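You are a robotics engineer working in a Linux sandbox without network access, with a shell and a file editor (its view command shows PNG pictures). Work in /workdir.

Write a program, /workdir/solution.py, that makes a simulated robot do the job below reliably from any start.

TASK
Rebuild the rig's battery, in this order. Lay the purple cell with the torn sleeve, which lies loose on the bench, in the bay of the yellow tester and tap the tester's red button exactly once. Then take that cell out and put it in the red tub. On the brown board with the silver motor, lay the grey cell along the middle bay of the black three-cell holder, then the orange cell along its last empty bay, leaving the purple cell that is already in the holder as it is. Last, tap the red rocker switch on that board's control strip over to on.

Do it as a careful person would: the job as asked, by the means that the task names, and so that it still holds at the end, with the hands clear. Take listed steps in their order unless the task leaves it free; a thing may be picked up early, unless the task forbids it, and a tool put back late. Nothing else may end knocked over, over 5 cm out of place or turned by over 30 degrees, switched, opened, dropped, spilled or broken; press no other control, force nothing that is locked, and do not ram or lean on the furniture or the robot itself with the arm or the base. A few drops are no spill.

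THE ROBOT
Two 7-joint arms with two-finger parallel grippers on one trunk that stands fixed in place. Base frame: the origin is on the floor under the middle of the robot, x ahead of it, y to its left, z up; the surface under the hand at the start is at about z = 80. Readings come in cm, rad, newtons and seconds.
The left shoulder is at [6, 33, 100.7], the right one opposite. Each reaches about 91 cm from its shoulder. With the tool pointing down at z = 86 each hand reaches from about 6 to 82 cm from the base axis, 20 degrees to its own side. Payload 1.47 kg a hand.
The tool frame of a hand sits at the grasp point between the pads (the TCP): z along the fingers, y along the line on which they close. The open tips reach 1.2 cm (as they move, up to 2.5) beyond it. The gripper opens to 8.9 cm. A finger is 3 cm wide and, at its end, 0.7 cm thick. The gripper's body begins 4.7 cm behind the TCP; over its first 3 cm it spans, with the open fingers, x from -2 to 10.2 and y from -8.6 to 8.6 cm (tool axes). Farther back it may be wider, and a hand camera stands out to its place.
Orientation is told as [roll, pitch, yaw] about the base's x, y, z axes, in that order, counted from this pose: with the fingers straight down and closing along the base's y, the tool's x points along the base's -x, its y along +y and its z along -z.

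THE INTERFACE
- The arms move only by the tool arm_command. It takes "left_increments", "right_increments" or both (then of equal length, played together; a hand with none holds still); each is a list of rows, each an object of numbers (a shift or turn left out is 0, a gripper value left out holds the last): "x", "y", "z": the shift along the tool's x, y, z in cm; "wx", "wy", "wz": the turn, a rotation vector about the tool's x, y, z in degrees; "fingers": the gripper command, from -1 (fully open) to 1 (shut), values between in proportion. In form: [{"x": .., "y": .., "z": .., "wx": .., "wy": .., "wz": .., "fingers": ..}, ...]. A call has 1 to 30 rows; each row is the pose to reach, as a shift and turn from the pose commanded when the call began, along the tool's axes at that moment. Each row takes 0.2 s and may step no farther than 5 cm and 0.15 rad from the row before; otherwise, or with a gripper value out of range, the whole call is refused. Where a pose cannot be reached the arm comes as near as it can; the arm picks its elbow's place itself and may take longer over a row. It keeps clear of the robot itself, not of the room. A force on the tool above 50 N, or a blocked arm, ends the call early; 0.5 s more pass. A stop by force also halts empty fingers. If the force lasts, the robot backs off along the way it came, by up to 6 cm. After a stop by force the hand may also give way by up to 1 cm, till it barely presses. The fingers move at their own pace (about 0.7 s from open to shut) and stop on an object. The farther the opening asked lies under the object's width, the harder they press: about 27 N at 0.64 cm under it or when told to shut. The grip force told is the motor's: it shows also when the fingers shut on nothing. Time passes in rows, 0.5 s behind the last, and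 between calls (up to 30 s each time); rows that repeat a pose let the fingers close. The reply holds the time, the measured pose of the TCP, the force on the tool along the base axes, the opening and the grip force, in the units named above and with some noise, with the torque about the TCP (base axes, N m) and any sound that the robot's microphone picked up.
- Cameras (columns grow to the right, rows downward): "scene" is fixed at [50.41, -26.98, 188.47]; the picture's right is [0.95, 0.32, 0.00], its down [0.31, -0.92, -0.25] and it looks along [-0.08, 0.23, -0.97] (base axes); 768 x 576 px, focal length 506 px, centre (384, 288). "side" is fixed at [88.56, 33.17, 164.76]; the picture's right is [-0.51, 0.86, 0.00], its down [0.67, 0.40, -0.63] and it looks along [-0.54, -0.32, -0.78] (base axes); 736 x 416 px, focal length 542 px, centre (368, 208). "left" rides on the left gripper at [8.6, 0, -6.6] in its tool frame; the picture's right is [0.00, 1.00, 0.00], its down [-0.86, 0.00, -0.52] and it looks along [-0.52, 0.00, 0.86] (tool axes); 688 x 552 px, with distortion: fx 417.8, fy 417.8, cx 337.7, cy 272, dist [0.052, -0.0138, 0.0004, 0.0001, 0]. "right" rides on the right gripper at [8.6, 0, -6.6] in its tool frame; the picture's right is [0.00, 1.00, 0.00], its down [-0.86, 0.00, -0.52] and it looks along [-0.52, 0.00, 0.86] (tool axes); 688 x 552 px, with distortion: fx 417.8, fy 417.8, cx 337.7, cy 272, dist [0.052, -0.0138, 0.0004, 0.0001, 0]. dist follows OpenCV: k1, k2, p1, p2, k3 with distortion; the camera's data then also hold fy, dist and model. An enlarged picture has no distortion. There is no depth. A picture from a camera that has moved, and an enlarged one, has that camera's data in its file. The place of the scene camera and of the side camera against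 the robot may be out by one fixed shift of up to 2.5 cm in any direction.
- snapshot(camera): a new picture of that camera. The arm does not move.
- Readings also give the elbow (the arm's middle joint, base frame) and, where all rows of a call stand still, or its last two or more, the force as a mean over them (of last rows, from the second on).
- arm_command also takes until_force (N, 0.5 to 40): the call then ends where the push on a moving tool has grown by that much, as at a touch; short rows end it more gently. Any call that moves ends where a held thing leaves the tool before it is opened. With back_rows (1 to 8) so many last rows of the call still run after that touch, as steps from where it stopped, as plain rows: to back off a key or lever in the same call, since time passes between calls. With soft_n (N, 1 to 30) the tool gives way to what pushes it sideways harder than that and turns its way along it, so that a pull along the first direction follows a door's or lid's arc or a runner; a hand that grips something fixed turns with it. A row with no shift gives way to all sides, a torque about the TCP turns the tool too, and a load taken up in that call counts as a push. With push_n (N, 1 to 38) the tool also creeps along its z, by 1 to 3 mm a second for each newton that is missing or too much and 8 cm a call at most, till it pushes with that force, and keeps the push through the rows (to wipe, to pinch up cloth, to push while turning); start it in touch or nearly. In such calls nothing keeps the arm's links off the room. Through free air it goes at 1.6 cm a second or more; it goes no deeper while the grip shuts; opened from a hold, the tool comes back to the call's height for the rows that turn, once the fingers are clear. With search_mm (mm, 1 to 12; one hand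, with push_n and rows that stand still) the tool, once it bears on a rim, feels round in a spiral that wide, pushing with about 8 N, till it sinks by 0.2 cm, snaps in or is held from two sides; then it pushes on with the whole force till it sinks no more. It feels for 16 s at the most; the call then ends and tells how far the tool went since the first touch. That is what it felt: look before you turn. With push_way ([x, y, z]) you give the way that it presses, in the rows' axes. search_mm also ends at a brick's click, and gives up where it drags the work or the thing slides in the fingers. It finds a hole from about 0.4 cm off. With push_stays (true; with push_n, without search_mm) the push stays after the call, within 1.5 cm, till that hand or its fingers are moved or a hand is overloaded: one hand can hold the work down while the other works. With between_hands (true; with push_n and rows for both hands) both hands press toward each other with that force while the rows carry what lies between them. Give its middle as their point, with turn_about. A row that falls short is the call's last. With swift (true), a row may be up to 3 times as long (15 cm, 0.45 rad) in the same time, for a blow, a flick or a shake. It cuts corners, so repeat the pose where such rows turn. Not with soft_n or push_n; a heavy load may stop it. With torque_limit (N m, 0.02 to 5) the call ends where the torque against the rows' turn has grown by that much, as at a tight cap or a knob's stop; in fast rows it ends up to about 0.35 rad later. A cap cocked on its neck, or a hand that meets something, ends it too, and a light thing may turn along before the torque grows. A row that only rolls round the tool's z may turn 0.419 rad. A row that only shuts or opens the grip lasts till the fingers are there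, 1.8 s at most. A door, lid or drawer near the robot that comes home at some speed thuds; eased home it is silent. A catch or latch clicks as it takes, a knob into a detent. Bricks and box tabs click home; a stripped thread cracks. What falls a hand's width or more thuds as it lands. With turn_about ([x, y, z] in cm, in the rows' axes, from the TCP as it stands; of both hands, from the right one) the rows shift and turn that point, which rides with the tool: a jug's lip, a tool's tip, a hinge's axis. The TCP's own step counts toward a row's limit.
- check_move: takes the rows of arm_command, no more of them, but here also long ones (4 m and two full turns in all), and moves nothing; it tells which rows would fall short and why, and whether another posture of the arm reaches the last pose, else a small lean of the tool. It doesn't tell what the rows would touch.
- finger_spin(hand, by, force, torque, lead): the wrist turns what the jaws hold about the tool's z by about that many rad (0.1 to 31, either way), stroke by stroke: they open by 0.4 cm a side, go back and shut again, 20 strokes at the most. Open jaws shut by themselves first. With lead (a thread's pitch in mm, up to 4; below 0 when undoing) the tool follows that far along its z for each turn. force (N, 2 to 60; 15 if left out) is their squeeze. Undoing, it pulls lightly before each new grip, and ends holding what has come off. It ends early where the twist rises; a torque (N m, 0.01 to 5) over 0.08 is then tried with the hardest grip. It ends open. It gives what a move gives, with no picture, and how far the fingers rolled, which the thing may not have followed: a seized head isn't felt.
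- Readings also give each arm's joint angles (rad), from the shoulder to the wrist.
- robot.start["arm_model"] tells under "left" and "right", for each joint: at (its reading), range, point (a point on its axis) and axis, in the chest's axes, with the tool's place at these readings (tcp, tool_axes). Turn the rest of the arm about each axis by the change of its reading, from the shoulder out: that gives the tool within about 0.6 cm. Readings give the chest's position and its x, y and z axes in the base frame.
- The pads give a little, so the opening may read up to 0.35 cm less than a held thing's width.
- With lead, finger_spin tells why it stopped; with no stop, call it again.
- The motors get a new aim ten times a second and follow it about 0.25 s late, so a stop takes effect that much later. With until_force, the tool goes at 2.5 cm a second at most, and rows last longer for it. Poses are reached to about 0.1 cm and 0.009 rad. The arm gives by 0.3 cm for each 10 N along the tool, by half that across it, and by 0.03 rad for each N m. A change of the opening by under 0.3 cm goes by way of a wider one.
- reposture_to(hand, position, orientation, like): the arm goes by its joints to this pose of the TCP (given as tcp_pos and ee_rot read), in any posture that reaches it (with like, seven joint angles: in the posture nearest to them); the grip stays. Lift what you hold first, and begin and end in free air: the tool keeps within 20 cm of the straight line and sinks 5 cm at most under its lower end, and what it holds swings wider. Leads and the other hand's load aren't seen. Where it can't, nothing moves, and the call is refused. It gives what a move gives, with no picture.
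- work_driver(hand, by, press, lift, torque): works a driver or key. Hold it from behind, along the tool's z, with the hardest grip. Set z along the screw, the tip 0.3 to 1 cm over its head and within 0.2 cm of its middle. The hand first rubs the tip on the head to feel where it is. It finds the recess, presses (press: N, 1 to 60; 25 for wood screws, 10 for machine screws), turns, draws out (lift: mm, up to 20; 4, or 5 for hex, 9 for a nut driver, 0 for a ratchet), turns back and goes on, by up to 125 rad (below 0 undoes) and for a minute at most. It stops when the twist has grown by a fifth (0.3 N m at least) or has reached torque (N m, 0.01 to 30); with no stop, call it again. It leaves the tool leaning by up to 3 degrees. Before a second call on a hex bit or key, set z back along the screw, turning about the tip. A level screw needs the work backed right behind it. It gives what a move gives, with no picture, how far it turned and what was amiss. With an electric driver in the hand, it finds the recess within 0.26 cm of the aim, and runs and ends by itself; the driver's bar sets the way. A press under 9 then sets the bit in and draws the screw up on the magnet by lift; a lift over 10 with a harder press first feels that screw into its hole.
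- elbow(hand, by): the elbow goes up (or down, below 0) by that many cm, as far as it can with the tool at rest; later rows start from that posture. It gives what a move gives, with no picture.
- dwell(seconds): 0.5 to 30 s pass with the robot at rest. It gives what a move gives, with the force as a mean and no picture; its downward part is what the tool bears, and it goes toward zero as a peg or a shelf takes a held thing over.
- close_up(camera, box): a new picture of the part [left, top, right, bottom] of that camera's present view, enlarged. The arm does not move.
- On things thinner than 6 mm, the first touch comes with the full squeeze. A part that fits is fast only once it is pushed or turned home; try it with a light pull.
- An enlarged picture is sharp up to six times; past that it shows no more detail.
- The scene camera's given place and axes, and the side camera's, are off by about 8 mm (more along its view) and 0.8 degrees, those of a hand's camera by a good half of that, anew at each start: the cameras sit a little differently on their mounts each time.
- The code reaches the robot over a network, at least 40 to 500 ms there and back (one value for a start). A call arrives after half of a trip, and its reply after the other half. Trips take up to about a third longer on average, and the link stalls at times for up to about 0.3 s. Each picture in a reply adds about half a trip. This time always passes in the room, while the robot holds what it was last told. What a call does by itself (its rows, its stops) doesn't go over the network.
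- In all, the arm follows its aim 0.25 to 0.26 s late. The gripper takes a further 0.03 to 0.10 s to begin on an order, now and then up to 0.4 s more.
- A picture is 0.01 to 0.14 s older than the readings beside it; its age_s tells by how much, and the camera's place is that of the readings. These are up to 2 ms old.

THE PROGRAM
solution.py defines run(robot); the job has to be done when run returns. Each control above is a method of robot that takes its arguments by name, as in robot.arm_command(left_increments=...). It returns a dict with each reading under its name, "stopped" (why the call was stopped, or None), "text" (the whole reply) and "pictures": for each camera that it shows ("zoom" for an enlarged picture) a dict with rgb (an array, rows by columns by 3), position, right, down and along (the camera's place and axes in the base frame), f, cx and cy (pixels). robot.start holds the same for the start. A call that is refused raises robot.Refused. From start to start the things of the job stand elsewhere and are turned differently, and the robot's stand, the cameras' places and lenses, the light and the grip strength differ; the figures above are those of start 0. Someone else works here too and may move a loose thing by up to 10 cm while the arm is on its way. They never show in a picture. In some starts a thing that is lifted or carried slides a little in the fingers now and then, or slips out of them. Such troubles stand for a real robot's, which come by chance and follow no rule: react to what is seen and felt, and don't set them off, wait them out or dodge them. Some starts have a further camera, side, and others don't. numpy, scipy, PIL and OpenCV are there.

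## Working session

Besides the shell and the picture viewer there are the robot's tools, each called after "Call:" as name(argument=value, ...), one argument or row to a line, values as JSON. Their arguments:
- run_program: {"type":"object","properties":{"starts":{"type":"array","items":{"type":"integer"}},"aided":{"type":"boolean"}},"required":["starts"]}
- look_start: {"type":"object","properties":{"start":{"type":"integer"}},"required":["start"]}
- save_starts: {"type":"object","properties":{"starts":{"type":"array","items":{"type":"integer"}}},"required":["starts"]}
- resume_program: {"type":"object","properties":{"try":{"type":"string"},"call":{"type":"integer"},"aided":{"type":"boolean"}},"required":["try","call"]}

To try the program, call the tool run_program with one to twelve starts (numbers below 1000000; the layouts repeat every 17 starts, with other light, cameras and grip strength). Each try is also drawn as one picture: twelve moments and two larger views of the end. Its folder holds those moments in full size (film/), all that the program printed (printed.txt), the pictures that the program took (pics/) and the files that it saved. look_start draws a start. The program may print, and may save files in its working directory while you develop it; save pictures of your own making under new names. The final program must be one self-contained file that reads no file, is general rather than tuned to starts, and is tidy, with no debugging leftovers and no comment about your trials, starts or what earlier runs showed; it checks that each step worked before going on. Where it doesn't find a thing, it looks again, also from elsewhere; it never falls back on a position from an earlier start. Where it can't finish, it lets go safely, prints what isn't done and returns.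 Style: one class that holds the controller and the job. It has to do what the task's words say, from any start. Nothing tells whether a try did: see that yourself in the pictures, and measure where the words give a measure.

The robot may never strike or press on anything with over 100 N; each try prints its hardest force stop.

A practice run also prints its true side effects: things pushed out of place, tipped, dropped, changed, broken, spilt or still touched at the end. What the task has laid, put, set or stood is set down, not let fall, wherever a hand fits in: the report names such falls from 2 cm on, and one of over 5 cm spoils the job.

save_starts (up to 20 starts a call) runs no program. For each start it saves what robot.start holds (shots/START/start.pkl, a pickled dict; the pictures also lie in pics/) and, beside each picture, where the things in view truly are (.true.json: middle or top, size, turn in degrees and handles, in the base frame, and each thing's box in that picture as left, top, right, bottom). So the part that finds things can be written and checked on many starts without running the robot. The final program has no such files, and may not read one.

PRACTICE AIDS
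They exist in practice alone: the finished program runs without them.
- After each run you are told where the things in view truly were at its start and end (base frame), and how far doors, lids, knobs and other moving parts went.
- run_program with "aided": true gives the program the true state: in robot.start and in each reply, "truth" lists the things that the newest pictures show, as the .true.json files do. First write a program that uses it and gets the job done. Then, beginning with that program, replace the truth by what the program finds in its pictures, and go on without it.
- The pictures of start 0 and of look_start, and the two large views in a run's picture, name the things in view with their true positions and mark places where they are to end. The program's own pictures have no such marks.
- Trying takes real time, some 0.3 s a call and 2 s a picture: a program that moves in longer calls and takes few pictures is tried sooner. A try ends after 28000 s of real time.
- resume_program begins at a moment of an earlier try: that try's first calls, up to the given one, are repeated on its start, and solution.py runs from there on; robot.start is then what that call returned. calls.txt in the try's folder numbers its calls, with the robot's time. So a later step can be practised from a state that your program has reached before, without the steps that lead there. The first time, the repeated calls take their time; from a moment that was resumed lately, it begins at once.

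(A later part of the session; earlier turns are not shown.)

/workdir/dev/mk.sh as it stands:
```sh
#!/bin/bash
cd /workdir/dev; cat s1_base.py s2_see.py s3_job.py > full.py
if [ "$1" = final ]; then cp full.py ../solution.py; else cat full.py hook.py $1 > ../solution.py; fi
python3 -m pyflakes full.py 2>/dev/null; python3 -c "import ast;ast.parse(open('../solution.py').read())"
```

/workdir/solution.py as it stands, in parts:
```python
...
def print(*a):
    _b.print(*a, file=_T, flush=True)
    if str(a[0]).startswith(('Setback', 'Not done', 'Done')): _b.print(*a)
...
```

```bash
cd /workdir/runs; for s in 3 12 20; do echo == $s; grep -E "load|touch 2.20|Setback" 041_start$s/trace.txt | cut -c1-200; done; awk '{t=$2+0} t>185 && t<300' 041_start20/cells.txt | cut -c1-200
```

```text
== 3
[193s #23 r] touch 2.20 3.00 -> 84.58
load 0.46
Setback: the tester came up with the torn cell
[234s #24 r] touch 2.20 3.00 -> 84.55
load 0.3
== 12
[190s #23 r] touch 2.20 3.00 -> 84.57
load 0.55
Setback: the tester came up with the torn cell
[228s #24 r] touch 2.20 3.00 -> 84.56
load 0.29
== 20
[191s #23 r] touch 2.20 3.00 -> 84.57
load 0.38
Setback: the tester came up with the torn cell
[231s #24 r] touch 2.20 3.00 -> 84.57
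load 1.89
Setback: the tester came up with the torn cell
[270s #25 r] touch 2.20 3.00 -> 84.59
load 0.51
c75 186.3s r tcp [ 43.08 -13.32  86.15] gap 2.09 F [-0.7 -0.9  0.6] | lithiu [43.0, -11.7, 82.2] yaw 90.0 z [81.2, 83.2] tool [ 1.62 -0.09  3.95]
c76 187.6s r tcp [ 43.03 -13.48  86.24] gap 2.09 F [-0.1  0.7  0.2] | lithiu [43.0, -11.7, 82.2] yaw 90.0 z [81.2, 83.2] tool [ 1.78 -0.03  4.04]
c77 188.9s r tcp [ 42.98 -13.39  86.16] gap 2.09 F [ 0.3 -0.1 -0.3] | lithiu [43.0, -11.7, 82.2] yaw 90.0 z [81.2, 83.2] tool [1.69 0.02 3.96]
c78 191.4s r tcp [ 43.09 -13.34  84.57] gap 2.09 F [-1.3 -0.2  0.5] | lithiu [43.0, -11.7, 82.2] yaw 90.0 z [81.2, 83.2] tool [ 1.64 -0.08  2.37]
c79 193.4s r tcp [ 43.07 -13.35  84.57] gap 1.82 F [-0.8 -0.7  0.2] | lithiu [43.0, -11.7, 82.2] yaw 90.0 z [81.2, 83.2] tool [ 1.65 -0.06  2.37]
c80 196.9s r tcp [ 43.19 -14.15  84.84] gap 1.79 F [-6.9 -5.1 23.6] | lithiu [43.2, -11.8, 83.1] yaw 90.0 z [81.2, 85.1] tool [1.69 0.01 2.39]
c81 199.4s r tcp [ 43.01 -14.2   86.84] gap 1.79 F [ 0.2 -0.2 -0.7] | lithiu [43.0, -11.9, 85.1] yaw 90.0 z [83.2, 87.1] tool [1.63 0.   2.38]
c83 204.6s r tcp [ 42.99 -13.74  85.61] gap 1.79 F [-0.3 -0.1  1.8] | lithiu [43.0, -11.8, 83.5] yaw 90.0 z [82.1, 84.9] tool [1.64 0.02 2.35]
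c84 206.5s r tcp [ 43.04 -13.78  85.59] gap 2.52 F [0.6 0.9 0.1] | lithiu [43.0, -11.8, 83.0] yaw 90.0 z [81.2, 84.9] tool [ 1.61 -0.03  2.84]
c85 208.1s r tcp [ 43.1  -13.82  90.  ] gap 2.52 F [-0.3 -0.5 -0.5] | lithiu [43.0, -11.8, 83.0] yaw 90.0 z [81.2, 84.9] tool [ 1.04 -0.08  7.21]
c86 210.6s r tcp [ 38.57 -28.9   98.89] gap 2.52 F [ 0.6 -0.8  0.7]
c88 220.8s r tcp [ 42.28 -18.33  93.19] gap 0.83 F [0.1 0.8 0.3]
c89 223.1s r tcp [ 44.09 -12.84  89.93] gap 0.83 F [ 0.6 -0.7  0.4] | lithiu [43.0, -11.8, 83.0] yaw 90.0 z [81.2, 84.9] tool [ 1.05 -1.04  6.94]
c91 226.0s r tcp [ 42.94 -13.72  86.17] gap 2.04 F [0.  0.6 0.6] | lithiu [43.0, -11.8, 83.0] yaw 90.0 z [81.2, 84.9] tool [1.92 0.14 3.17]
c92 227.3s r tcp [ 42.94 -13.71  86.18] gap 2.04 F [ 0.3 -0.2  1.4] | lithiu [43.0, -11.8, 83.0] yaw 90.0 z [81.2, 84.9] tool [1.91 0.14 3.18]
c93 228.6s r tcp [ 43.   -13.65  86.16] gap 2.04 F [ 0.3 -0.2  0. ] | lithiu [43.0, -11.8, 83.0] yaw 90.0 z [81.2, 84.9] tool [1.84 0.06 3.16]
c94 231.0s r tcp [ 43.07 -13.64  84.57] gap 2.04 F [1.3 0.  1.2] | lithiu [43.0, -11.8, 83.0] yaw 91.0 z [81.2, 84.9] tool [ 1.84 -0.02  1.57]
c95 232.9s r tcp [ 43.07 -13.64  84.58] gap 1.80 F [-0.2  0.  -0.2] | lithiu [43.0, -11.8, 83.0] yaw 92.0 z [81.2, 84.9] tool [ 1.84 -0.02  1.58]
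c96 236.5s r tcp [ 43.24 -14.44  84.85] gap 1.80 F [-6.5 -0.1 19.7] | lithiu [43.2, -12.2, 84.0] yaw 92.0 z [81.3, 86.6] tool [1.85 0.03 1.52]
c97 239.0s r tcp [ 43.1  -14.48  86.9 ] gap 1.80 F [-0.1  0.4 -2.4] | lithiu [43.0, -12.3, 86.0] yaw 91.0 z [83.4, 88.7] tool [ 1.78 -0.03  1.55]
c99 244.8s r tcp [ 43.11 -13.59  84.68] gap 1.80 F [ 0.   0.6 -0.4] | lithiu [43.1, -11.8, 83.2] yaw 91.0 z [81.3, 85.0] tool [1.78 0.05 1.5 ]
c100 246.8s r tcp [ 43.11 -13.6   84.58] gap 2.52 F [-0.1  1.  -0.4] | lithiu [43.1, -11.8, 83.1] yaw 91.0 z [81.2, 85.0] tool [1.8  0.04 1.48]
c101 248.3s r tcp [ 43.1  -13.58  90.05] gap 2.52 F [-0.7 -0.5  0.2] | lithiu [43.1, -11.8, 83.1] yaw 91.0 z [81.2, 85.0] tool [1.77 0.03 6.95]
c102 250.8s r tcp [ 38.52 -28.87  98.96] gap 2.52 F [ 0.  -0.7  1.3]
c104 260.8s r tcp [ 42.27 -18.7   93.14] gap 0.83 F [ 0.3 -1.  -1.4]
c105 263.1s r tcp [ 44.04 -13.18  89.93] gap 0.83 F [-0.5  0.5 -0.3] | lithiu [43.1, -11.8, 83.1] yaw 91.0 z [81.2, 85.0] tool [ 1.41 -0.9   6.83]
c107 266.0s r tcp [ 43.03 -13.88  86.21] gap 2.14 F [0.5 0.6 0.4] | lithiu [43.1, -11.8, 83.1] yaw 91.0 z [81.2, 85.0] tool [2.08 0.13 3.11]
c108 267.3s r tcp [ 43.04 -13.89  86.22] gap 2.14 F [0.  0.  0.2] | lithiu [43.1, -11.8, 83.1] yaw 91.0 z [81.2, 85.0] tool [2.09 0.12 3.12]
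c109 269.8s r tcp [ 43.07 -13.88  84.59] gap 2.18 F [-0.2 -1.   0.7] | lithiu [43.1, -11.8, 83.1] yaw 91.0 z [81.2, 85.0] tool [2.08 0.09 1.49]
c110 271.7s r tcp [ 43.07 -13.88  84.6 ] gap 1.83 F [-0.3 -0.2 -0.2] | lithiu [43.0, -11.8, 83.1] yaw 92.0 z [81.2, 85.0] tool [ 2.08 -0.01  1.5 ]
c111 275.3s r tcp [ 43.29 -14.64  84.8 ] gap 1.87 F [-5.8  0.2 18. ] | lithiu [43.2, -12.3, 84.0] yaw 91.0 z [81.3, 86.7] tool [ 1.97 -0.04  1.49]
c112 277.8s r tcp [ 43.09 -14.76  86.81] gap 1.83 F [ 0.6 -0.1  0. ] | lithiu [43.1, -12.4, 86.0] yaw 91.0 z [83.3, 88.8] tool [1.99 0.05 1.51]
c114 282.4s r tcp [ 43.1  -13.94  87.87] gap 1.79 F [ 0.2  0.3 -0.9] | lithiu [43.1, -11.9, 86.4] yaw 91.0 z [84.5, 88.3] tool [2.04 0.05 1.47]
c115 286.4s r tcp [ 29.74 -29.95  87.82] gap 1.79 F [-0.4 -0.3 -0.7] | lithiu [31.7, -29.3, 86.4] yaw 18.0 z [84.4, 88.3] tool [2.06 0.01 1.42]
c117 288.4s r tcp [ 29.75 -29.95  87.82] gap 1.79 F [-0.7 -0.4  0.1] | lithiu [31.7, -29.3, 86.4] yaw 18.0 z [84.4, 88.3] tool [2.05 0.01 1.42]
c118 290.8s r tcp [ 29.76 -30.02  85.33] gap 1.79 F [-1.3 -0.8 -0.8] | lithiu [31.7, -29.4, 83.9] yaw 18.0 z [81.9, 85.8] tool [2.03 0.03 1.43]
c119 293.4s r tcp [ 29.81 -30.02  83.46] gap 1.79 F [ 0.1 -0.4  0.5] | lithiu [31.7, -29.4, 82.0] yaw 18.0 z [80.1, 83.9] tool [1.99 0.02 1.46]
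c120 295.3s r tcp [ 29.8  -30.02  83.46] gap 2.94 F [-0.6 -0.1 -0.1] | lithiu [31.3, -29.5, 81.1] yaw 19.0 z [80.1, 82.2] tool [ 1.58 -0.01  2.36]
c121 297.0s r tcp [ 29.77 -30.01  89.98] gap 2.94 F [ 0.6 -0.2 -0.2]
c122 298.9s r tcp [ 31.2  -29.55  93.06] gap 2.94 F [0.2 0.  0. ]
```

```bash
cd /workdir/dev; ./mk.sh final; tail -5 ../solution.py; awk 'length>100' ../solution.py; md5sum ../solution.py; python3 - <<'E'
import random
random.seed(77)
L=list(range(17))*3; random.shuffle(L)
print([random.randrange(6000,58000)*17+l for l in L])
print(L)
E
```

```text
        print("Done.")


def run(robot):
    BatteryJob(robot).run()
06485df8b906d319e7b00f3cb9c71c33  ../solution.py
[744723, 615870, 190392, 972742, 975671, 701362, 220628, 404954, 597507, 800630, 967491, 717046, 237344, 493523, 692155, 164821, 961836, 552188, 938763, 750981, 776701, 693557, 378084, 346156, 740013, 628179, 550589, 924380, 256138, 958214, 530195, 116258, 141111, 160205, 654382, 806633, 145945, 932958, 500913, 948898, 584201, 233347, 387244, 663540, 729029, 868809, 646660, 164354, 826909, 627320, 872915]
[4, 11, 9, 2, 7, 10, 2, 14, 8, 15, 4, 3, 7, 13, 0, 6, 10, 11, 6, 6, 5, 8, 4, 2, 3, 12, 10, 5, 16, 9, 16, 12, 11, 14, 1, 0, 0, 15, 8, 9, 13, 5, 1, 13, 1, 7, 14, 15, 12, 3, 16]
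```

Call:
run_program(
  starts=[744723,615870,190392,972742,975671,701362,404954,597507,800630,717046,493523,692155],
)

```text
start 744723: the program ran to its end; ended at 403 s after 195 calls; force stops 0; side effects: none; picture: runs/042_start744723/film.png
truly, at the start (base frame, cm): lithium cell with the torn sleeve middle [40.3, -14.4, 80.9], turned 22.0 degrees; tester bay top [53.0, -16.8, 81.3], turned -90.0 degrees; test button middle [49.1, -19.9, 82.3], slid to -0.0 (shut 0.0, open 0.2); spent cell tub middle [53.7, -39.5, 82.0], turned 136.0 degrees; grey lithium cell middle [52.7, 18.5, 80.9], turned -90.0 degrees; centre holder bay top [74.6, -2.8, 80.4], turned -88.0 degrees; orange lithium cell middle [59.9, 29.5, 80.9], turned -5.0 degrees; front holder bay top [72.6, -2.4, 80.4], turned -88.0 degrees; load switch middle [63.8, 20.0, 82.4], turned to -12.0 degrees (shut -12.0, open 12.0); charge switch middle [63.8, 15.5, 82.4], turned to -12.0 degrees (shut -12.0, open 12.0); speed dial middle [63.8, 10.5, 82.9], turned to 0.0 degrees (shut 0.0, open 240.0); cell tester middle [50.4, -17.0, 81.5], turned -90.0 degrees; tester bay spring middle [53.0, -20.2, 82.2], slid to -0.16 (shut -0.2, open 0.1); fan test button middle [63.8, 4.8, 82.5], slid to -0.0 (shut 0.0, open 0.2); fibreboard offcut middle [63.0, 35.0, 80.1], turned -20.0 degrees; battery board middle [69.0, 8.5, 82.2], turned -90.0 degrees
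truly, at the end (base frame, cm): lithium cell with the torn sleeve middle [54.0, -39.8, 81.1], turned -44.0 degrees; tester bay top [53.1, -17.2, 81.3], turned -93.0 degrees; test button middle [49.1, -20.1, 82.3], slid to -0.0 (shut 0.0, open 0.2); spent cell tub middle [53.7, -39.5, 82.0], turned 136.0 degrees; grey lithium cell middle [74.6, -2.9, 81.4], turned -88.0 degrees; centre holder bay top [74.5, -2.9, 80.4], turned -88.0 degrees; orange lithium cell middle [72.5, -2.5, 81.4], turned 92.0 degrees; front holder bay top [72.5, -2.5, 80.4], turned -88.0 degrees; load switch middle [63.8, 19.9, 82.4], turned to 12.0 degrees (shut -12.0, open 12.0); cap middle [46.5, -70.0, 92.9], turned -90.0 degrees; bottle of rinse water middle [46.5, -70.0, 86.8], turned -90.0 degrees; flux cleaning toothbrush middle [37.5, -75.0, 80.8], turned -82.0 degrees; fibreboard offcut middle [63.0, 35.0, 80.1], turned -20.0 degrees; cell tester middle [50.6, -17.3, 81.5], turned -93.0 degrees; fibreboard mounting pad middle [64.0, -26.5, 80.3], turned -98.0 degrees
truly, parts that move: test button slides from 0 (shut) to 2 (open) mm: -0 at the start, -0 to -0 on the way, -0 at the end; load switch turns from -12 (shut) to 12 (open) degrees: -12 at the start, -12 to 12 on the way, 12 at the end; charge switch turns from -12 (shut) to 12 (open) degrees: -12 at the start, -12 to -12 on the way, -12 at the end; speed dial turns from 0 (shut) to 240 (open) degrees: 0 at the start, 0 to 0 on the way, 0 at the end; tester bay spring slides from -2 (shut) to 1 (open) mm: -1.6 at the start, -1.6 to 1.2 on the way, -1.6 at the end; fan test button slides from 0 (shut) to 2 (open) mm: -0 at the start, -0 to -0 on the way, -0 at the end; front holder bay spring slides from -2 (shut) to 1 (open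) mm: -1.6 at the start, -1.6 to 0.6 on the way, -0.1 at the end; centre holder bay spring slides from -2 (shut) to 1 (open) mm: -1.6 at the start, -1.6 to -0.1 on the way, -0.1 at the end
Done.

start 615870: the program ran to its end; ended at 394 s after 189 calls; force stops 0; side effects: none; picture: runs/042_start615870/film.png
truly, at the start (base frame, cm): lithium cell with the torn sleeve middle [42.4, 20.8, 80.9], turned -12.0 degrees; tester bay top [43.0, -11.8, 81.3], turned -90.0 degrees; test button middle [39.1, -14.9, 82.3], slid to -0.0 (shut 0.0, open 0.2); spent cell tub middle [38.4, -49.0, 82.0], turned -147.0 degrees; grey lithium cell middle [27.0, -13.0, 80.9], turned -37.0 degrees; centre holder bay top [64.6, 2.2, 80.4], turned -88.0 degrees; orange lithium cell middle [27.9, -6.4, 80.9], turned 27.0 degrees; front holder bay top [62.6, 2.6, 80.4], turned -88.0 degrees; load switch middle [53.8, 25.0, 82.4], turned to -12.0 degrees (shut -12.0, open 12.0); tester bay spring middle [43.0, -15.2, 82.2], slid to -0.16 (shut -0.2, open 0.1); cell tester middle [40.4, -12.0, 81.5], turned -90.0 degrees; speed dial middle [53.8, 15.5, 82.9], turned to 0.0 degrees (shut 0.0, open 240.0); fan test button middle [53.8, 9.8, 82.5], slid to -0.0 (shut 0.0, open 0.2); charge switch middle [53.8, 20.5, 82.4], turned to -12.0 degrees (shut -12.0, open 12.0); red motor wire middle [60.7, 9.3, 83.8]; battery board middle [59.0, 13.5, 82.2], turned -90.0 degrees
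truly, at the end (base frame, cm): lithium cell with the torn sleeve middle [38.4, -48.6, 81.1], turned 33.0 degrees; tester bay top [43.0, -12.0, 81.3], turned -92.0 degrees; test button middle [39.0, -15.0, 82.3], slid to -0.0 (shut 0.0, open 0.2); spent cell tub middle [38.4, -49.0, 82.0], turned -147.0 degrees; grey lithium cell middle [64.6, 2.2, 81.4], turned -88.0 degrees; centre holder bay top [64.6, 2.2, 80.4], turned -88.0 degrees; orange lithium cell middle [62.6, 2.6, 81.4], turned 92.0 degrees; front holder bay top [62.6, 2.6, 80.4], turned -88.0 degrees; load switch middle [53.8, 25.0, 82.4], turned to 12.0 degrees (shut -12.0, open 12.0); cap middle [36.5, -65.0, 92.9], turned -90.0 degrees; bottle of rinse water middle [36.5, -65.0, 86.8], turned -90.0 degrees; fibreboard offcut middle [53.0, 40.0, 80.1], turned -20.0 degrees; flux cleaning toothbrush middle [27.5, -70.0, 80.8], turned -82.0 degrees; fibreboard offcut middle [60.0, 38.8, 80.1], turned 20.0 degrees; lab beaker middle [38.0, -75.5, 84.7], turned -90.0 degrees; charge switch middle [53.8, 20.5, 82.4], turned to -12.0 degrees (shut -12.0, open 12.0)
truly, parts that move: test button slides from 0 (shut) to 2 (open) mm: -0 at the start, -0 to -0 on the way, -0 at the end; load switch turns from -12 (shut) to 12 (open) degrees: -12 at the start, -12 to 12 on the way, 12 at the end; tester bay spring slides from -2 (shut) to 1 (open) mm: -1.6 at the start, -1.6 to 0.3 on the way, -1.6 at the end; speed dial turns from 0 (shut) to 240 (open) degrees: 0 at the start, 0 to 0 on the way, 0 at the end; fan test button slides from 0 (shut) to 2 (open) mm: -0 at the start, -0 to -0 on the way, -0 at the end; charge switch turns from -12 (shut) to 12 (open) degrees: -12 at the start, -12 to -12 on the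 way, -12 at the end; glue gun trigger turns from 0 (shut) to 16 (open) degrees: -0 at the start, -0 to -0 on the way, -0 at the end; front holder bay spring slides from -2 (shut) to 1 (open) mm: -1.6 at the start, -1.6 to -0.1 on the way, -0.1 at the end
Done.

start 190392: the program ran to its end; ended at 382 s after 173 calls; force stops 0; side effects: none; picture: runs/042_start190392/film.png
truly, at the start (base frame, cm): lithium cell with the torn sleeve middle [40.0, 15.6, 80.9], turned -60.0 degrees; tester bay top [48.0, -16.8, 81.3], turned -90.0 degrees; test button middle [44.1, -19.9, 82.3], slid to -0.0 (shut 0.0, open 0.2); spent cell tub middle [47.3, -55.2, 82.0], turned 132.0 degrees; grey lithium cell middle [32.8, 9.2, 80.9], turned -15.0 degrees; centre holder bay top [69.6, -2.8, 80.4], turned -88.0 degrees; orange lithium cell middle [47.2, 32.1, 80.9], turned 9.0 degrees; front holder bay top [67.6, -2.4, 80.4], turned -88.0 degrees; load switch middle [58.8, 20.0, 82.4], turned to -12.0 degrees (shut -12.0, open 12.0); charge switch middle [58.8, 15.5, 82.4], turned to -12.0 degrees (shut -12.0, open 12.0); speed dial middle [58.8, 10.5, 82.9], turned to 0.0 degrees (shut 0.0, open 240.0); tester bay spring middle [48.0, -20.2, 82.2], slid to -0.16 (shut -0.2, open 0.1); cell tester middle [45.4, -17.0, 81.5], turned -90.0 degrees; fan test button middle [58.8, 4.8, 82.5], slid to -0.0 (shut 0.0, open 0.2); fibreboard offcut middle [58.0, 35.0, 80.1], turned -20.0 degrees; battery board middle [64.0, 8.5, 82.2], turned -90.0 degrees
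truly, at the end (base frame, cm): lithium cell with the torn sleeve middle [47.9, -55.2, 81.1], turned -48.0 degrees; tester bay top [47.8, -17.0, 81.3], turned -89.0 degrees; test button middle [43.9, -20.2, 82.3], slid to -0.0 (shut 0.0, open 0.2); spent cell tub middle [47.3, -55.2, 82.0], turned 132.0 degrees; grey lithium cell middle [69.6, -2.8, 81.4], turned -88.0 degrees; centre holder bay top [69.6, -2.8, 80.4], turned -88.0 degrees; orange lithium cell middle [67.6, -2.4, 81.4], turned 92.0 degrees; front holder bay top [67.6, -2.4, 80.4], turned -88.0 degrees; load switch middle [58.8, 20.0, 82.4], turned to 12.0 degrees (shut -12.0, open 12.0); cap middle [41.5, -70.0, 92.9], turned -90.0 degrees; bottle of rinse water middle [41.5, -70.0, 86.8], turned -90.0 degrees; fibreboard offcut middle [58.0, 35.0, 80.1], turned -20.0 degrees; cell tester middle [45.2, -17.3, 81.5], turned -89.0 degrees; flux cleaning toothbrush middle [32.5, -75.0, 80.8], turned -82.0 degrees; fibreboard mounting pad middle [59.0, -26.5, 80.3], turned -98.0 degrees; wired circuit board middle [66.0, 50.0, 81.0], turned -84.0 degrees
truly, parts that move: test button slides from 0 (shut) to 2 (open) mm: -0 at the start, -0 to -0 on the way, -0 at the end; load switch turns from -12 (shut) to 12 (open) degrees: -12 at the start, -12 to 12 on the way, 12 at the end; charge switch turns from -12 (shut) to 12 (open) degrees: -12 at the start, -12 to -12 on the way, -12 at the end; speed dial turns from 0 (shut) to 240 (open) degrees: 0 at the start, 0 to 0 on the way, 0 at the end; tester bay spring slides from -2 (shut) to 1 (open) mm: -1.6 at the start, -1.6 to 0.8 on the way, -1.6 at the end; fan test button slides from 0 (shut) to 2 (open) mm: -0 at the start, -0 to -0 on the way,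 -0 at the end; front holder bay spring slides from -2 (shut) to 1 (open) mm: -1.6 at the start, -1.6 to -0.1 on the way, -0.1 at the end; centre holder bay spring slides from -2 (shut) to 1 (open) mm: -1.6 at the start, -1.6 to -0.1 on the way, -0.1 at the end
Done.

start 972742: the program ran to its end; ended at 360 s after 179 calls; force stops 0; side effects: none; picture: runs/042_start972742/film.png
truly, at the start (base frame, cm): lithium cell with the torn sleeve middle [38.5, 5.1, 80.9], turned -58.0 degrees; tester bay top [53.0, -11.8, 81.3], turned -90.0 degrees; test button middle [49.1, -14.9, 82.3], slid to -0.0 (shut 0.0, open 0.2); spent cell tub middle [66.2, -43.3, 82.0], turned 92.0 degrees; grey lithium cell middle [34.2, 23.7, 80.9], turned -48.0 degrees; centre holder bay top [74.6, 2.2, 80.4], turned -88.0 degrees; orange lithium cell middle [53.6, 6.8, 80.9], turned -39.0 degrees; front holder bay top [72.6, 2.6, 80.4], turned -88.0 degrees; load switch middle [63.8, 25.0, 82.4], turned to -12.0 degrees (shut -12.0, open 12.0); cell tester middle [50.4, -12.0, 81.5], turned -90.0 degrees; tester bay spring middle [53.0, -15.2, 82.2], slid to -0.16 (shut -0.2, open 0.1); speed dial middle [63.8, 15.5, 82.9], turned to 0.0 degrees (shut 0.0, open 240.0); fibreboard mounting pad middle [64.0, -21.5, 80.3], turned -98.0 degrees; charge switch middle [63.8, 20.5, 82.4], turned to -12.0 degrees (shut -12.0, open 12.0); fan test button middle [63.8, 9.8, 82.5], slid to -0.0 (shut 0.0, open 0.2); battery board middle [69.0, 13.5, 82.2], turned -90.0 degrees
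truly, at the end (base frame, cm): lithium cell with the torn sleeve middle [66.4, -43.7, 81.1], turned -88.0 degrees; tester bay top [53.0, -12.1, 81.3], turned -92.0 degrees; test button middle [49.0, -15.1, 82.3], slid to -0.0 (shut 0.0, open 0.2); spent cell tub middle [66.2, -43.3, 82.0], turned 92.0 degrees; grey lithium cell middle [74.6, 2.2, 81.4], turned -88.0 degrees; centre holder bay top [74.6, 2.2, 80.4], turned -88.0 degrees; orange lithium cell middle [72.6, 2.6, 81.4], turned 92.0 degrees; front holder bay top [72.6, 2.6, 80.4], turned -88.0 degrees; load switch middle [63.9, 25.0, 82.4], turned to 12.0 degrees (shut -12.0, open 12.0); cap middle [46.5, -65.0, 92.9], turned -90.0 degrees; bottle of rinse water middle [46.5, -65.0, 86.8], turned -90.0 degrees; flux cleaning toothbrush middle [37.5, -70.0, 80.8], turned -82.0 degrees; fibreboard offcut middle [63.0, 40.0, 80.1], turned -20.0 degrees; lab beaker middle [48.0, -75.5, 84.7], turned -90.0 degrees; cell tester middle [50.4, -12.2, 81.5], turned -92.0 degrees
truly, parts that move: test button slides from 0 (shut) to 2 (open) mm: -0 at the start, -0 to -0 on the way, -0 at the end; load switch turns from -12 (shut) to 12 (open) degrees: -12 at the start, -12 to 12 on the way, 12 at the end; tester bay spring slides from -2 (shut) to 1 (open) mm: -1.6 at the start, -1.6 to 1.1 on the way, -1.6 at the end; speed dial turns from 0 (shut) to 240 (open) degrees: 0 at the start, 0 to 0 on the way, 0 at the end; charge switch turns from -12 (shut) to 12 (open) degrees: -12 at the start, -12 to -12 on the way, -12 at the end; fan test button slides from 0 (shut) to 2 (open) mm: -0 at the start, -0 to -0 on the way, -0 at the end; front holder bay spring slides from -2 (shut) to 1 (open) mm: -1.6 at the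 start, -1.6 to -0.1 on the way, -0.1 at the end; centre holder bay spring slides from -2 (shut) to 1 (open) mm: -1.6 at the start, -1.6 to -0.1 on the way, -0.1 at the end
Done.

start 975671: the program ran to its end; ended at 371 s after 192 calls; force stops 0; side effects: none; picture: runs/042_start975671/film.png
truly, at the start (base frame, cm): lithium cell with the torn sleeve middle [37.6, 4.3, 80.9], turned -79.0 degrees; tester bay top [48.0, -11.8, 81.3], turned -90.0 degrees; test button middle [44.1, -14.9, 82.3], slid to -0.0 (shut 0.0, open 0.2); spent cell tub middle [39.6, -43.8, 82.0], turned -117.0 degrees; grey lithium cell middle [28.4, -6.1, 80.9], turned 42.0 degrees; centre holder bay top [69.6, 2.2, 80.4], turned -88.0 degrees; orange lithium cell middle [35.8, 28.5, 80.9], turned 65.0 degrees; front holder bay top [67.6, 2.6, 80.4], turned -88.0 degrees; load switch middle [58.8, 25.0, 82.4], turned to -12.0 degrees (shut -12.0, open 12.0); speed dial middle [58.8, 15.5, 82.9], turned to 0.0 degrees (shut 0.0, open 240.0); fan test button middle [58.8, 9.8, 82.5], slid to -0.0 (shut 0.0, open 0.2); charge switch middle [58.8, 20.5, 82.4], turned to -12.0 degrees (shut -12.0, open 12.0); tester bay spring middle [48.0, -15.2, 82.2], slid to -0.16 (shut -0.2, open 0.1); cell tester middle [45.4, -12.0, 81.5], turned -90.0 degrees; red motor wire middle [65.7, 9.3, 83.8]; battery board middle [64.0, 13.5, 82.2], turned -90.0 degrees
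truly, at the end (base frame, cm): lithium cell with the torn sleeve middle [39.6, -43.4, 81.1], turned 64.0 degrees; tester bay top [48.0, -12.2, 81.3], turned -93.0 degrees; test button middle [44.0, -15.1, 82.3], slid to -0.0 (shut 0.0, open 0.2); spent cell tub middle [39.6, -43.8, 82.0], turned -117.0 degrees; grey lithium cell middle [69.8, 2.3, 81.4], turned -87.0 degrees; centre holder bay top [69.8, 2.3, 80.4], turned -87.0 degrees; orange lithium cell middle [67.9, 2.7, 81.4], turned 93.0 degrees; front holder bay top [67.8, 2.7, 80.4], turned -87.0 degrees; load switch middle [58.9, 25.0, 82.4], turned to 12.0 degrees (shut -12.0, open 12.0); cap middle [41.5, -65.0, 92.9], turned -90.0 degrees; bottle of rinse water middle [41.5, -65.0, 86.8], turned -90.0 degrees; fibreboard offcut middle [58.0, 40.0, 80.1], turned -20.0 degrees; flux cleaning toothbrush middle [32.5, -70.0, 80.8], turned -82.0 degrees; lab beaker middle [43.0, -75.5, 84.7], turned -90.0 degrees; fibreboard offcut middle [65.0, 38.8, 80.1], turned 20.0 degrees; charge switch middle [58.9, 20.5, 82.4], turned to -12.0 degrees (shut -12.0, open 12.0)
truly, parts that move: test button slides from 0 (shut) to 2 (open) mm: -0 at the start, -0 to -0 on the way, -0 at the end; load switch turns from -12 (shut) to 12 (open) degrees: -12 at the start, -12 to 12 on the way, 12 at the end; speed dial turns from 0 (shut) to 240 (open) degrees: 0 at the start, 0 to 0 on the way, 0 at the end; fan test button slides from 0 (shut) to 2 (open) mm: -0 at the start, -0 to -0 on the way, -0 at the end; charge switch turns from -12 (shut) to 12 (open) degrees: -12 at the start, -12 to -12 on the way, -12 at the end; tester bay spring slides from -2 (shut) to 1 (open) mm: -1.6 at the start, -1.6 to 0.9 on the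 way, -1.6 at the end; back holder bay spring slides from -2 (shut) to 1 (open) mm: -0.1 at the start, -0.2 to -0.1 on the way, -0.1 at the end; front holder bay spring slides from -2 (shut) to 1 (open) mm: -1.6 at the start, -1.6 to -0.1 on the way, -0.1 at the end
Done.

start 701362: the program ran to its end; ended at 380 s after 173 calls; force stops 0; side effects: none; picture: runs/042_start701362/film.png
truly, at the start (base frame, cm): lithium cell with the torn sleeve middle [35.8, 7.3, 80.9], turned 98.0 degrees; tester bay top [43.0, -11.8, 81.3], turned -90.0 degrees; test button middle [39.1, -14.9, 82.3], slid to -0.0 (shut 0.0, open 0.2); spent cell tub middle [56.1, -38.5, 82.0], turned 96.0 degrees; grey lithium cell middle [28.5, -4.5, 80.9], turned 58.0 degrees; centre holder bay top [64.6, 2.2, 80.4], turned -88.0 degrees; orange lithium cell middle [26.4, 30.8, 80.9], turned -155.0 degrees; front holder bay top [62.6, 2.6, 80.4], turned -88.0 degrees; load switch middle [53.8, 25.0, 82.4], turned to -12.0 degrees (shut -12.0, open 12.0); speed dial middle [53.8, 15.5, 82.9], turned to 0.0 degrees (shut 0.0, open 240.0); fan test button middle [53.8, 9.8, 82.5], slid to -0.0 (shut 0.0, open 0.2); tester bay spring middle [43.0, -15.2, 82.2], slid to -0.16 (shut -0.2, open 0.1); charge switch middle [53.8, 20.5, 82.4], turned to -12.0 degrees (shut -12.0, open 12.0); cell tester middle [40.4, -12.0, 81.5], turned -90.0 degrees; red motor wire middle [60.7, 9.3, 83.8]; battery board middle [59.0, 13.5, 82.2], turned -90.0 degrees
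truly, at the end (base frame, cm): lithium cell with the torn sleeve middle [56.1, -38.7, 81.1], turned -84.0 degrees; tester bay top [42.9, -11.9, 81.3], turned -90.0 degrees; test button middle [39.0, -15.1, 82.3], slid to -0.0 (shut 0.0, open 0.2); spent cell tub middle [56.1, -38.5, 82.0], turned 96.0 degrees; grey lithium cell middle [64.5, 2.3, 81.4], turned -88.0 degrees; centre holder bay top [64.5, 2.3, 80.4], turned -88.0 degrees; orange lithium cell middle [62.6, 2.7, 81.4], turned 92.0 degrees; front holder bay top [62.5, 2.7, 80.4], turned -88.0 degrees; load switch middle [53.8, 25.0, 82.4], turned to 12.0 degrees (shut -12.0, open 12.0); cap middle [36.5, -65.0, 92.9], turned -90.0 degrees; bottle of rinse water middle [36.5, -65.0, 86.8], turned -90.0 degrees; fibreboard offcut middle [53.0, 40.0, 80.1], turned -20.0 degrees; flux cleaning toothbrush middle [27.5, -70.0, 80.8], turned -82.0 degrees; fibreboard offcut middle [60.0, 38.8, 80.1], turned 20.0 degrees; lab beaker middle [38.0, -75.5, 84.7], turned -90.0 degrees; heatproof board middle [61.0, 54.0, 80.2], turned -90.0 degrees
truly, parts that move: test button slides from 0 (shut) to 2 (open) mm: -0 at the start, -0 to -0 on the way, -0 at the end; load switch turns from -12 (shut) to 12 (open) degrees: -12 at the start, -12 to 12 on the way, 12 at the end; speed dial turns from 0 (shut) to 240 (open) degrees: 0 at the start, 0 to 0 on the way, 0 at the end; fan test button slides from 0 (shut) to 2 (open) mm: -0 at the start, -0 to -0 on the way, -0 at the end; tester bay spring slides from -2 (shut) to 1 (open) mm: -1.6 at the start, -1.6 to 0.8 on the way, -1.6 at the end; charge switch turns from -12 (shut) to 12 (open) degrees: -12 at the start, -12 to -12 on the way, -12 at the end; glue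 gun trigger turns from 0 (shut) to 16 (open) degrees: -0 at the start, -0 to -0 on the way, -0 at the end; front holder bay spring slides from -2 (shut) to 1 (open) mm: -1.6 at the start, -1.6 to -0.1 on the way, -0.1 at the end
Done.

start 404954: the program ran to its end; ended at 424 s after 196 calls; force stops 0; side effects: none; picture: runs/042_start404954/film.png
truly, at the start (base frame, cm): lithium cell with the torn sleeve middle [28.0, 2.6, 80.9], turned -131.0 degrees; tester bay top [48.0, -11.8, 81.3], turned -90.0 degrees; test button middle [44.1, -14.9, 82.3], slid to -0.0 (shut 0.0, open 0.2); spent cell tub middle [32.2, -24.5, 82.0], turned 1.0 degrees; grey lithium cell middle [36.7, 26.8, 80.9], turned 63.0 degrees; centre holder bay top [69.6, 2.2, 80.4], turned -88.0 degrees; orange lithium cell middle [33.5, -4.4, 80.9], turned 91.0 degrees; front holder bay top [67.6, 2.6, 80.4], turned -88.0 degrees; load switch middle [58.8, 25.0, 82.4], turned to -12.0 degrees (shut -12.0, open 12.0); tester bay spring middle [48.0, -15.2, 82.2], slid to -0.16 (shut -0.2, open 0.1); cell tester middle [45.4, -12.0, 81.5], turned -90.0 degrees; fibreboard mounting pad middle [59.0, -21.5, 80.3], turned -98.0 degrees; speed dial middle [58.8, 15.5, 82.9], turned to 0.0 degrees (shut 0.0, open 240.0); charge switch middle [58.8, 20.5, 82.4], turned to -12.0 degrees (shut -12.0, open 12.0); fan test button middle [58.8, 9.8, 82.5], slid to -0.0 (shut 0.0, open 0.2); battery board middle [64.0, 13.5, 82.2], turned -90.0 degrees
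truly, at the end (base frame, cm): lithium cell with the torn sleeve middle [32.5, -24.6, 81.1], turned 1.0 degrees; tester bay top [48.1, -12.1, 81.3], turned -93.0 degrees; test button middle [44.1, -15.0, 82.3], slid to -0.0 (shut 0.0, open 0.2); spent cell tub middle [32.2, -24.5, 82.0], turned 1.0 degrees; grey lithium cell middle [69.6, 2.3, 81.4], turned -88.0 degrees; centre holder bay top [69.5, 2.3, 80.4], turned -88.0 degrees; orange lithium cell middle [67.6, 2.7, 81.4], turned 92.0 degrees; front holder bay top [67.5, 2.7, 80.4], turned -88.0 degrees; load switch middle [58.8, 25.1, 82.4], turned to 12.0 degrees (shut -12.0, open 12.0); cap middle [41.5, -65.0, 92.9], turned -90.0 degrees; bottle of rinse water middle [41.5, -65.0, 86.8], turned -90.0 degrees; fibreboard offcut middle [58.0, 40.0, 80.1], turned -20.0 degrees; flux cleaning toothbrush middle [32.5, -70.0, 80.8], turned -82.0 degrees; lab beaker middle [43.0, -75.5, 84.7], turned -90.0 degrees; fibreboard offcut middle [65.0, 38.8, 80.1], turned 20.0 degrees; charge switch middle [58.8, 20.6, 82.4], turned to -12.0 degrees (shut -12.0, open 12.0)
truly, parts that move: test button slides from 0 (shut) to 2 (open) mm: -0 at the start, -0 to -0 on the way, -0 at the end; load switch turns from -12 (shut) to 12 (open) degrees: -12 at the start, -12 to 12 on the way, 12 at the end; tester bay spring slides from -2 (shut) to 1 (open) mm: -1.6 at the start, -1.6 to 0.9 on the way, -1.6 at the end; speed dial turns from 0 (shut) to 240 (open) degrees: 0 at the start, 0 to 0 on the way, 0 at the end; charge switch turns from -12 (shut) to 12 (open) degrees: -12 at the start, -12 to -12 on the way, -12 at the end; fan test button slides from 0 (shut) to 2 (open) mm: -0 at the start, -0 to -0 on the way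, -0 at the end; front holder bay spring slides from -2 (shut) to 1 (open) mm: -1.6 at the start, -1.6 to -0 on the way, -0.1 at the end; back holder bay spring slides from -2 (shut) to 1 (open) mm: -0.1 at the start, -0.2 to -0.1 on the way, -0.1 at the end
Done.

start 597507: the program ran to its end; ended at 347 s after 175 calls; force stops 0; side effects: none; picture: runs/042_start597507/film.png
truly, at the start (base frame, cm): lithium cell with the torn sleeve middle [42.9, 4.8, 80.9], turned -56.0 degrees; tester bay top [43.0, -11.8, 81.3], turned -90.0 degrees; test button middle [39.1, -14.9, 82.3], slid to -0.0 (shut 0.0, open 0.2); spent cell tub middle [32.7, -49.0, 82.0], turned -5.0 degrees; grey lithium cell middle [27.9, -11.8, 80.9], turned 8.0 degrees; centre holder bay top [64.6, 2.2, 80.4], turned -88.0 degrees; orange lithium cell middle [26.9, 12.2, 80.9], turned -109.0 degrees; front holder bay top [62.6, 2.6, 80.4], turned -88.0 degrees; load switch middle [53.8, 25.0, 82.4], turned to -12.0 degrees (shut -12.0, open 12.0); tester bay spring middle [43.0, -15.2, 82.2], slid to -0.16 (shut -0.2, open 0.1); cell tester middle [40.4, -12.0, 81.5], turned -90.0 degrees; speed dial middle [53.8, 15.5, 82.9], turned to 0.0 degrees (shut 0.0, open 240.0); fan test button middle [53.8, 9.8, 82.5], slid to -0.0 (shut 0.0, open 0.2); charge switch middle [53.8, 20.5, 82.4], turned to -12.0 degrees (shut -12.0, open 12.0); red motor wire middle [60.7, 9.3, 83.8]; battery board middle [59.0, 13.5, 82.2], turned -90.0 degrees
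truly, at the end (base frame, cm): lithium cell with the torn sleeve middle [33.1, -49.2, 81.1], turned -5.0 degrees; tester bay top [43.2, -12.0, 81.3], turned -91.0 degrees; test button middle [39.2, -15.1, 82.3], slid to -0.0 (shut 0.0, open 0.2); spent cell tub middle [32.7, -49.0, 82.0], turned -5.0 degrees; grey lithium cell middle [64.6, 2.6, 81.4], turned -87.0 degrees; centre holder bay top [64.6, 2.6, 80.4], turned -88.0 degrees; orange lithium cell middle [62.6, 3.0, 81.4], turned 92.0 degrees; front holder bay top [62.6, 3.0, 80.4], turned -88.0 degrees; load switch middle [53.7, 25.3, 82.4], turned to 12.0 degrees (shut -12.0, open 12.0); cap middle [36.5, -65.0, 92.9], turned -90.0 degrees; bottle of rinse water middle [36.5, -65.0, 86.8], turned -90.0 degrees; fibreboard offcut middle [53.0, 40.0, 80.1], turned -20.0 degrees; flux cleaning toothbrush middle [27.5, -70.0, 80.8], turned -82.0 degrees; fibreboard offcut middle [60.0, 38.8, 80.1], turned 20.0 degrees; charge switch middle [53.7, 20.8, 82.4], turned to -12.0 degrees (shut -12.0, open 12.0); heatproof board middle [61.0, 54.0, 80.2], turned -90.0 degrees
truly, parts that move: test button slides from 0 (shut) to 2 (open) mm: -0 at the start, -0 to -0 on the way, -0 at the end; load switch turns from -12 (shut) to 12 (open) degrees: -12 at the start, -12 to 12 on the way, 12 at the end; tester bay spring slides from -2 (shut) to 1 (open) mm: -1.6 at the start, -1.6 to 1 on the way, -1.6 at the end; speed dial turns from 0 (shut) to 240 (open) degrees: 0 at the start, 0 to 0 on the way, 0 at the end; fan test button slides from 0 (shut) to 2 (open) mm: -0 at the start, -0 to -0 on the way, -0 at the end; charge switch turns from -12 (shut) to 12 (open) degrees: -12 at the start, -12 to -12 on the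 way, -12 at the end; front holder bay spring slides from -2 (shut) to 1 (open) mm: -1.6 at the start, -1.6 to -0.1 on the way, -0.1 at the end; back holder bay spring slides from -2 (shut) to 1 (open) mm: -0.1 at the start, -0.2 to -0.1 on the way, -0.1 at the end
Done.

start 800630: the program ran to its end; ended at 376 s after 192 calls; force stops 0; side effects: none; picture: runs/042_start800630/film.png
truly, at the start (base frame, cm): lithium cell with the torn sleeve middle [34.2, -2.6, 80.9], turned 90.0 degrees; tester bay top [48.0, -11.8, 81.3], turned -90.0 degrees; test button middle [44.1, -14.9, 82.3], slid to -0.0 (shut 0.0, open 0.2); spent cell tub middle [53.3, -40.7, 82.0], turned -152.0 degrees; grey lithium cell middle [35.6, 16.9, 80.9], turned -127.0 degrees; centre holder bay top [69.6, 2.2, 80.4], turned -88.0 degrees; orange lithium cell middle [50.1, 3.0, 80.9], turned 110.0 degrees; front holder bay top [67.6, 2.6, 80.4], turned -88.0 degrees; load switch middle [58.8, 25.0, 82.4], turned to -12.0 degrees (shut -12.0, open 12.0); tester bay spring middle [48.0, -15.2, 82.2], slid to -0.16 (shut -0.2, open 0.1); cell tester middle [45.4, -12.0, 81.5], turned -90.0 degrees; speed dial middle [58.8, 15.5, 82.9], turned to 0.0 degrees (shut 0.0, open 240.0); charge switch middle [58.8, 20.5, 82.4], turned to -12.0 degrees (shut -12.0, open 12.0); fan test button middle [58.8, 9.8, 82.5], slid to -0.0 (shut 0.0, open 0.2); fibreboard mounting pad middle [59.0, -21.5, 80.3], turned -98.0 degrees; battery board middle [64.0, 13.5, 82.2], turned -90.0 degrees
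truly, at the end (base frame, cm): lithium cell with the torn sleeve middle [53.8, -40.5, 81.1], turned 27.0 degrees; tester bay top [48.0, -11.9, 81.3], turned -91.0 degrees; test button middle [44.1, -15.0, 82.3], slid to -0.0 (shut 0.0, open 0.2); spent cell tub middle [53.3, -40.7, 82.0], turned -152.0 degrees; grey lithium cell middle [69.7, 2.2, 81.4], turned -88.0 degrees; centre holder bay top [69.7, 2.2, 80.4], turned -88.0 degrees; orange lithium cell middle [67.7, 2.6, 81.4], turned 92.0 degrees; front holder bay top [67.7, 2.6, 80.4], turned -88.0 degrees; load switch middle [58.9, 25.0, 82.4], turned to 12.0 degrees (shut -12.0, open 12.0); cap middle [41.5, -65.0, 92.9], turned -90.0 degrees; bottle of rinse water middle [41.5, -65.0, 86.8], turned -90.0 degrees; fibreboard offcut middle [58.0, 40.0, 80.1], turned -20.0 degrees; flux cleaning toothbrush middle [32.5, -70.0, 80.8], turned -82.0 degrees; lab beaker middle [43.0, -75.5, 84.7], turned -90.0 degrees; fibreboard offcut middle [65.0, 38.8, 80.1], turned 20.0 degrees; charge switch middle [58.8, 20.5, 82.4], turned to -12.0 degrees (shut -12.0, open 12.0)
truly, parts that move: test button slides from 0 (shut) to 2 (open) mm: -0 at the start, -0 to -0 on the way, -0 at the end; load switch turns from -12 (shut) to 12 (open) degrees: -12 at the start, -12 to 12 on the way, 12 at the end; tester bay spring slides from -2 (shut) to 1 (open) mm: -1.6 at the start, -1.6 to 0.8 on the way, -1.6 at the end; speed dial turns from 0 (shut) to 240 (open) degrees: 0 at the start, 0 to 0 on the way, 0 at the end; charge switch turns from -12 (shut) to 12 (open) degrees: -12 at the start, -12 to -12 on the way, -12 at the end; fan test button slides from 0 (shut) to 2 (open) mm: -0 at the start, -0 to -0 on the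 way, -0 at the end; front holder bay spring slides from -2 (shut) to 1 (open) mm: -1.6 at the start, -1.6 to 0.2 on the way, -0.1 at the end; motor shaft turns from 0 (shut) to 360 (open) degrees: 0 at the start, 0 to 539.1 on the way, 539.1 at the end
Done.

start 717046: the program ran to its end; ended at 408 s after 193 calls; force stops 0; side effects: none; picture: runs/042_start717046/film.png
truly, at the start (base frame, cm): lithium cell with the torn sleeve middle [54.3, -8.9, 80.9], turned 138.0 degrees; tester bay top [43.0, -11.8, 81.3], turned -90.0 degrees; test button middle [39.1, -14.9, 82.3], slid to -0.0 (shut 0.0, open 0.2); spent cell tub middle [31.2, -29.6, 82.0], turned 19.0 degrees; grey lithium cell middle [33.4, -6.6, 80.9], turned 86.0 degrees; centre holder bay top [64.6, 2.2, 80.4], turned -88.0 degrees; orange lithium cell middle [34.9, 36.1, 80.9], turned -153.0 degrees; front holder bay top [62.6, 2.6, 80.4], turned -88.0 degrees; load switch middle [53.8, 25.0, 82.4], turned to -12.0 degrees (shut -12.0, open 12.0); speed dial middle [53.8, 15.5, 82.9], turned to 0.0 degrees (shut 0.0, open 240.0); charge switch middle [53.8, 20.5, 82.4], turned to -12.0 degrees (shut -12.0, open 12.0); tester bay spring middle [43.0, -15.2, 82.2], slid to -0.16 (shut -0.2, open 0.1); fan test button middle [53.8, 9.8, 82.5], slid to -0.0 (shut 0.0, open 0.2); cell tester middle [40.4, -12.0, 81.5], turned -90.0 degrees; red motor wire middle [60.7, 9.3, 83.8]; battery board middle [59.0, 13.5, 82.2], turned -90.0 degrees
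truly, at the end (base frame, cm): lithium cell with the torn sleeve middle [31.6, -29.5, 81.1], turned 19.0 degrees; tester bay top [43.0, -12.2, 81.3], turned -93.0 degrees; test button middle [39.0, -15.1, 82.3], slid to -0.0 (shut 0.0, open 0.2); spent cell tub middle [31.2, -29.6, 82.0], turned 19.0 degrees; grey lithium cell middle [64.6, 2.2, 81.4], turned -88.0 degrees; centre holder bay top [64.5, 2.2, 80.4], turned -88.0 degrees; orange lithium cell middle [62.6, 2.6, 81.4], turned 92.0 degrees; front holder bay top [62.5, 2.6, 80.4], turned -88.0 degrees; load switch middle [53.8, 25.0, 82.4], turned to 12.0 degrees (shut -12.0, open 12.0); fibreboard offcut middle [53.0, 40.0, 80.1], turned -20.0 degrees; fibreboard offcut middle [60.0, 38.8, 80.1], turned 20.0 degrees; charge switch middle [53.8, 20.5, 82.4], turned to -12.0 degrees (shut -12.0, open 12.0); heatproof board middle [61.0, 54.0, 80.2], turned -90.0 degrees; wired circuit board middle [61.0, 55.0, 81.0], turned -84.0 degrees; fibreboard mounting pad middle [54.0, -21.5, 80.3], turned -98.0 degrees; cell tester middle [40.5, -12.3, 81.5], turned -93.0 degrees
truly, parts that move: test button slides from 0 (shut) to 2 (open) mm: -0 at the start, -0 to -0 on the way, -0 at the end; load switch turns from -12 (shut) to 12 (open) degrees: -12 at the start, -12 to 12 on the way, 12 at the end; speed dial turns from 0 (shut) to 240 (open) degrees: 0 at the start, 0 to 0 on the way, 0 at the end; charge switch turns from -12 (shut) to 12 (open) degrees: -12 at the start, -12 to -12 on the way, -12 at the end; tester bay spring slides from -2 (shut) to 1 (open) mm: -1.6 at the start, -1.6 to 1 on the way, -1.6 at the end; fan test button slides from 0 (shut) to 2 (open) mm: -0 at the start, -0 to -0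 on the way, -0 at the end; glue gun trigger turns from 0 (shut) to 16 (open) degrees: -0 at the start, -0 to -0 on the way, -0 at the end; front holder bay spring slides from -2 (shut) to 1 (open) mm: -1.6 at the start, -1.6 to 0.3 on the way, -0.1 at the end
Done.

start 493523: the program ran to its end; ended at 398 s after 197 calls; force stops 0; side effects: none; picture: runs/042_start493523/film.png
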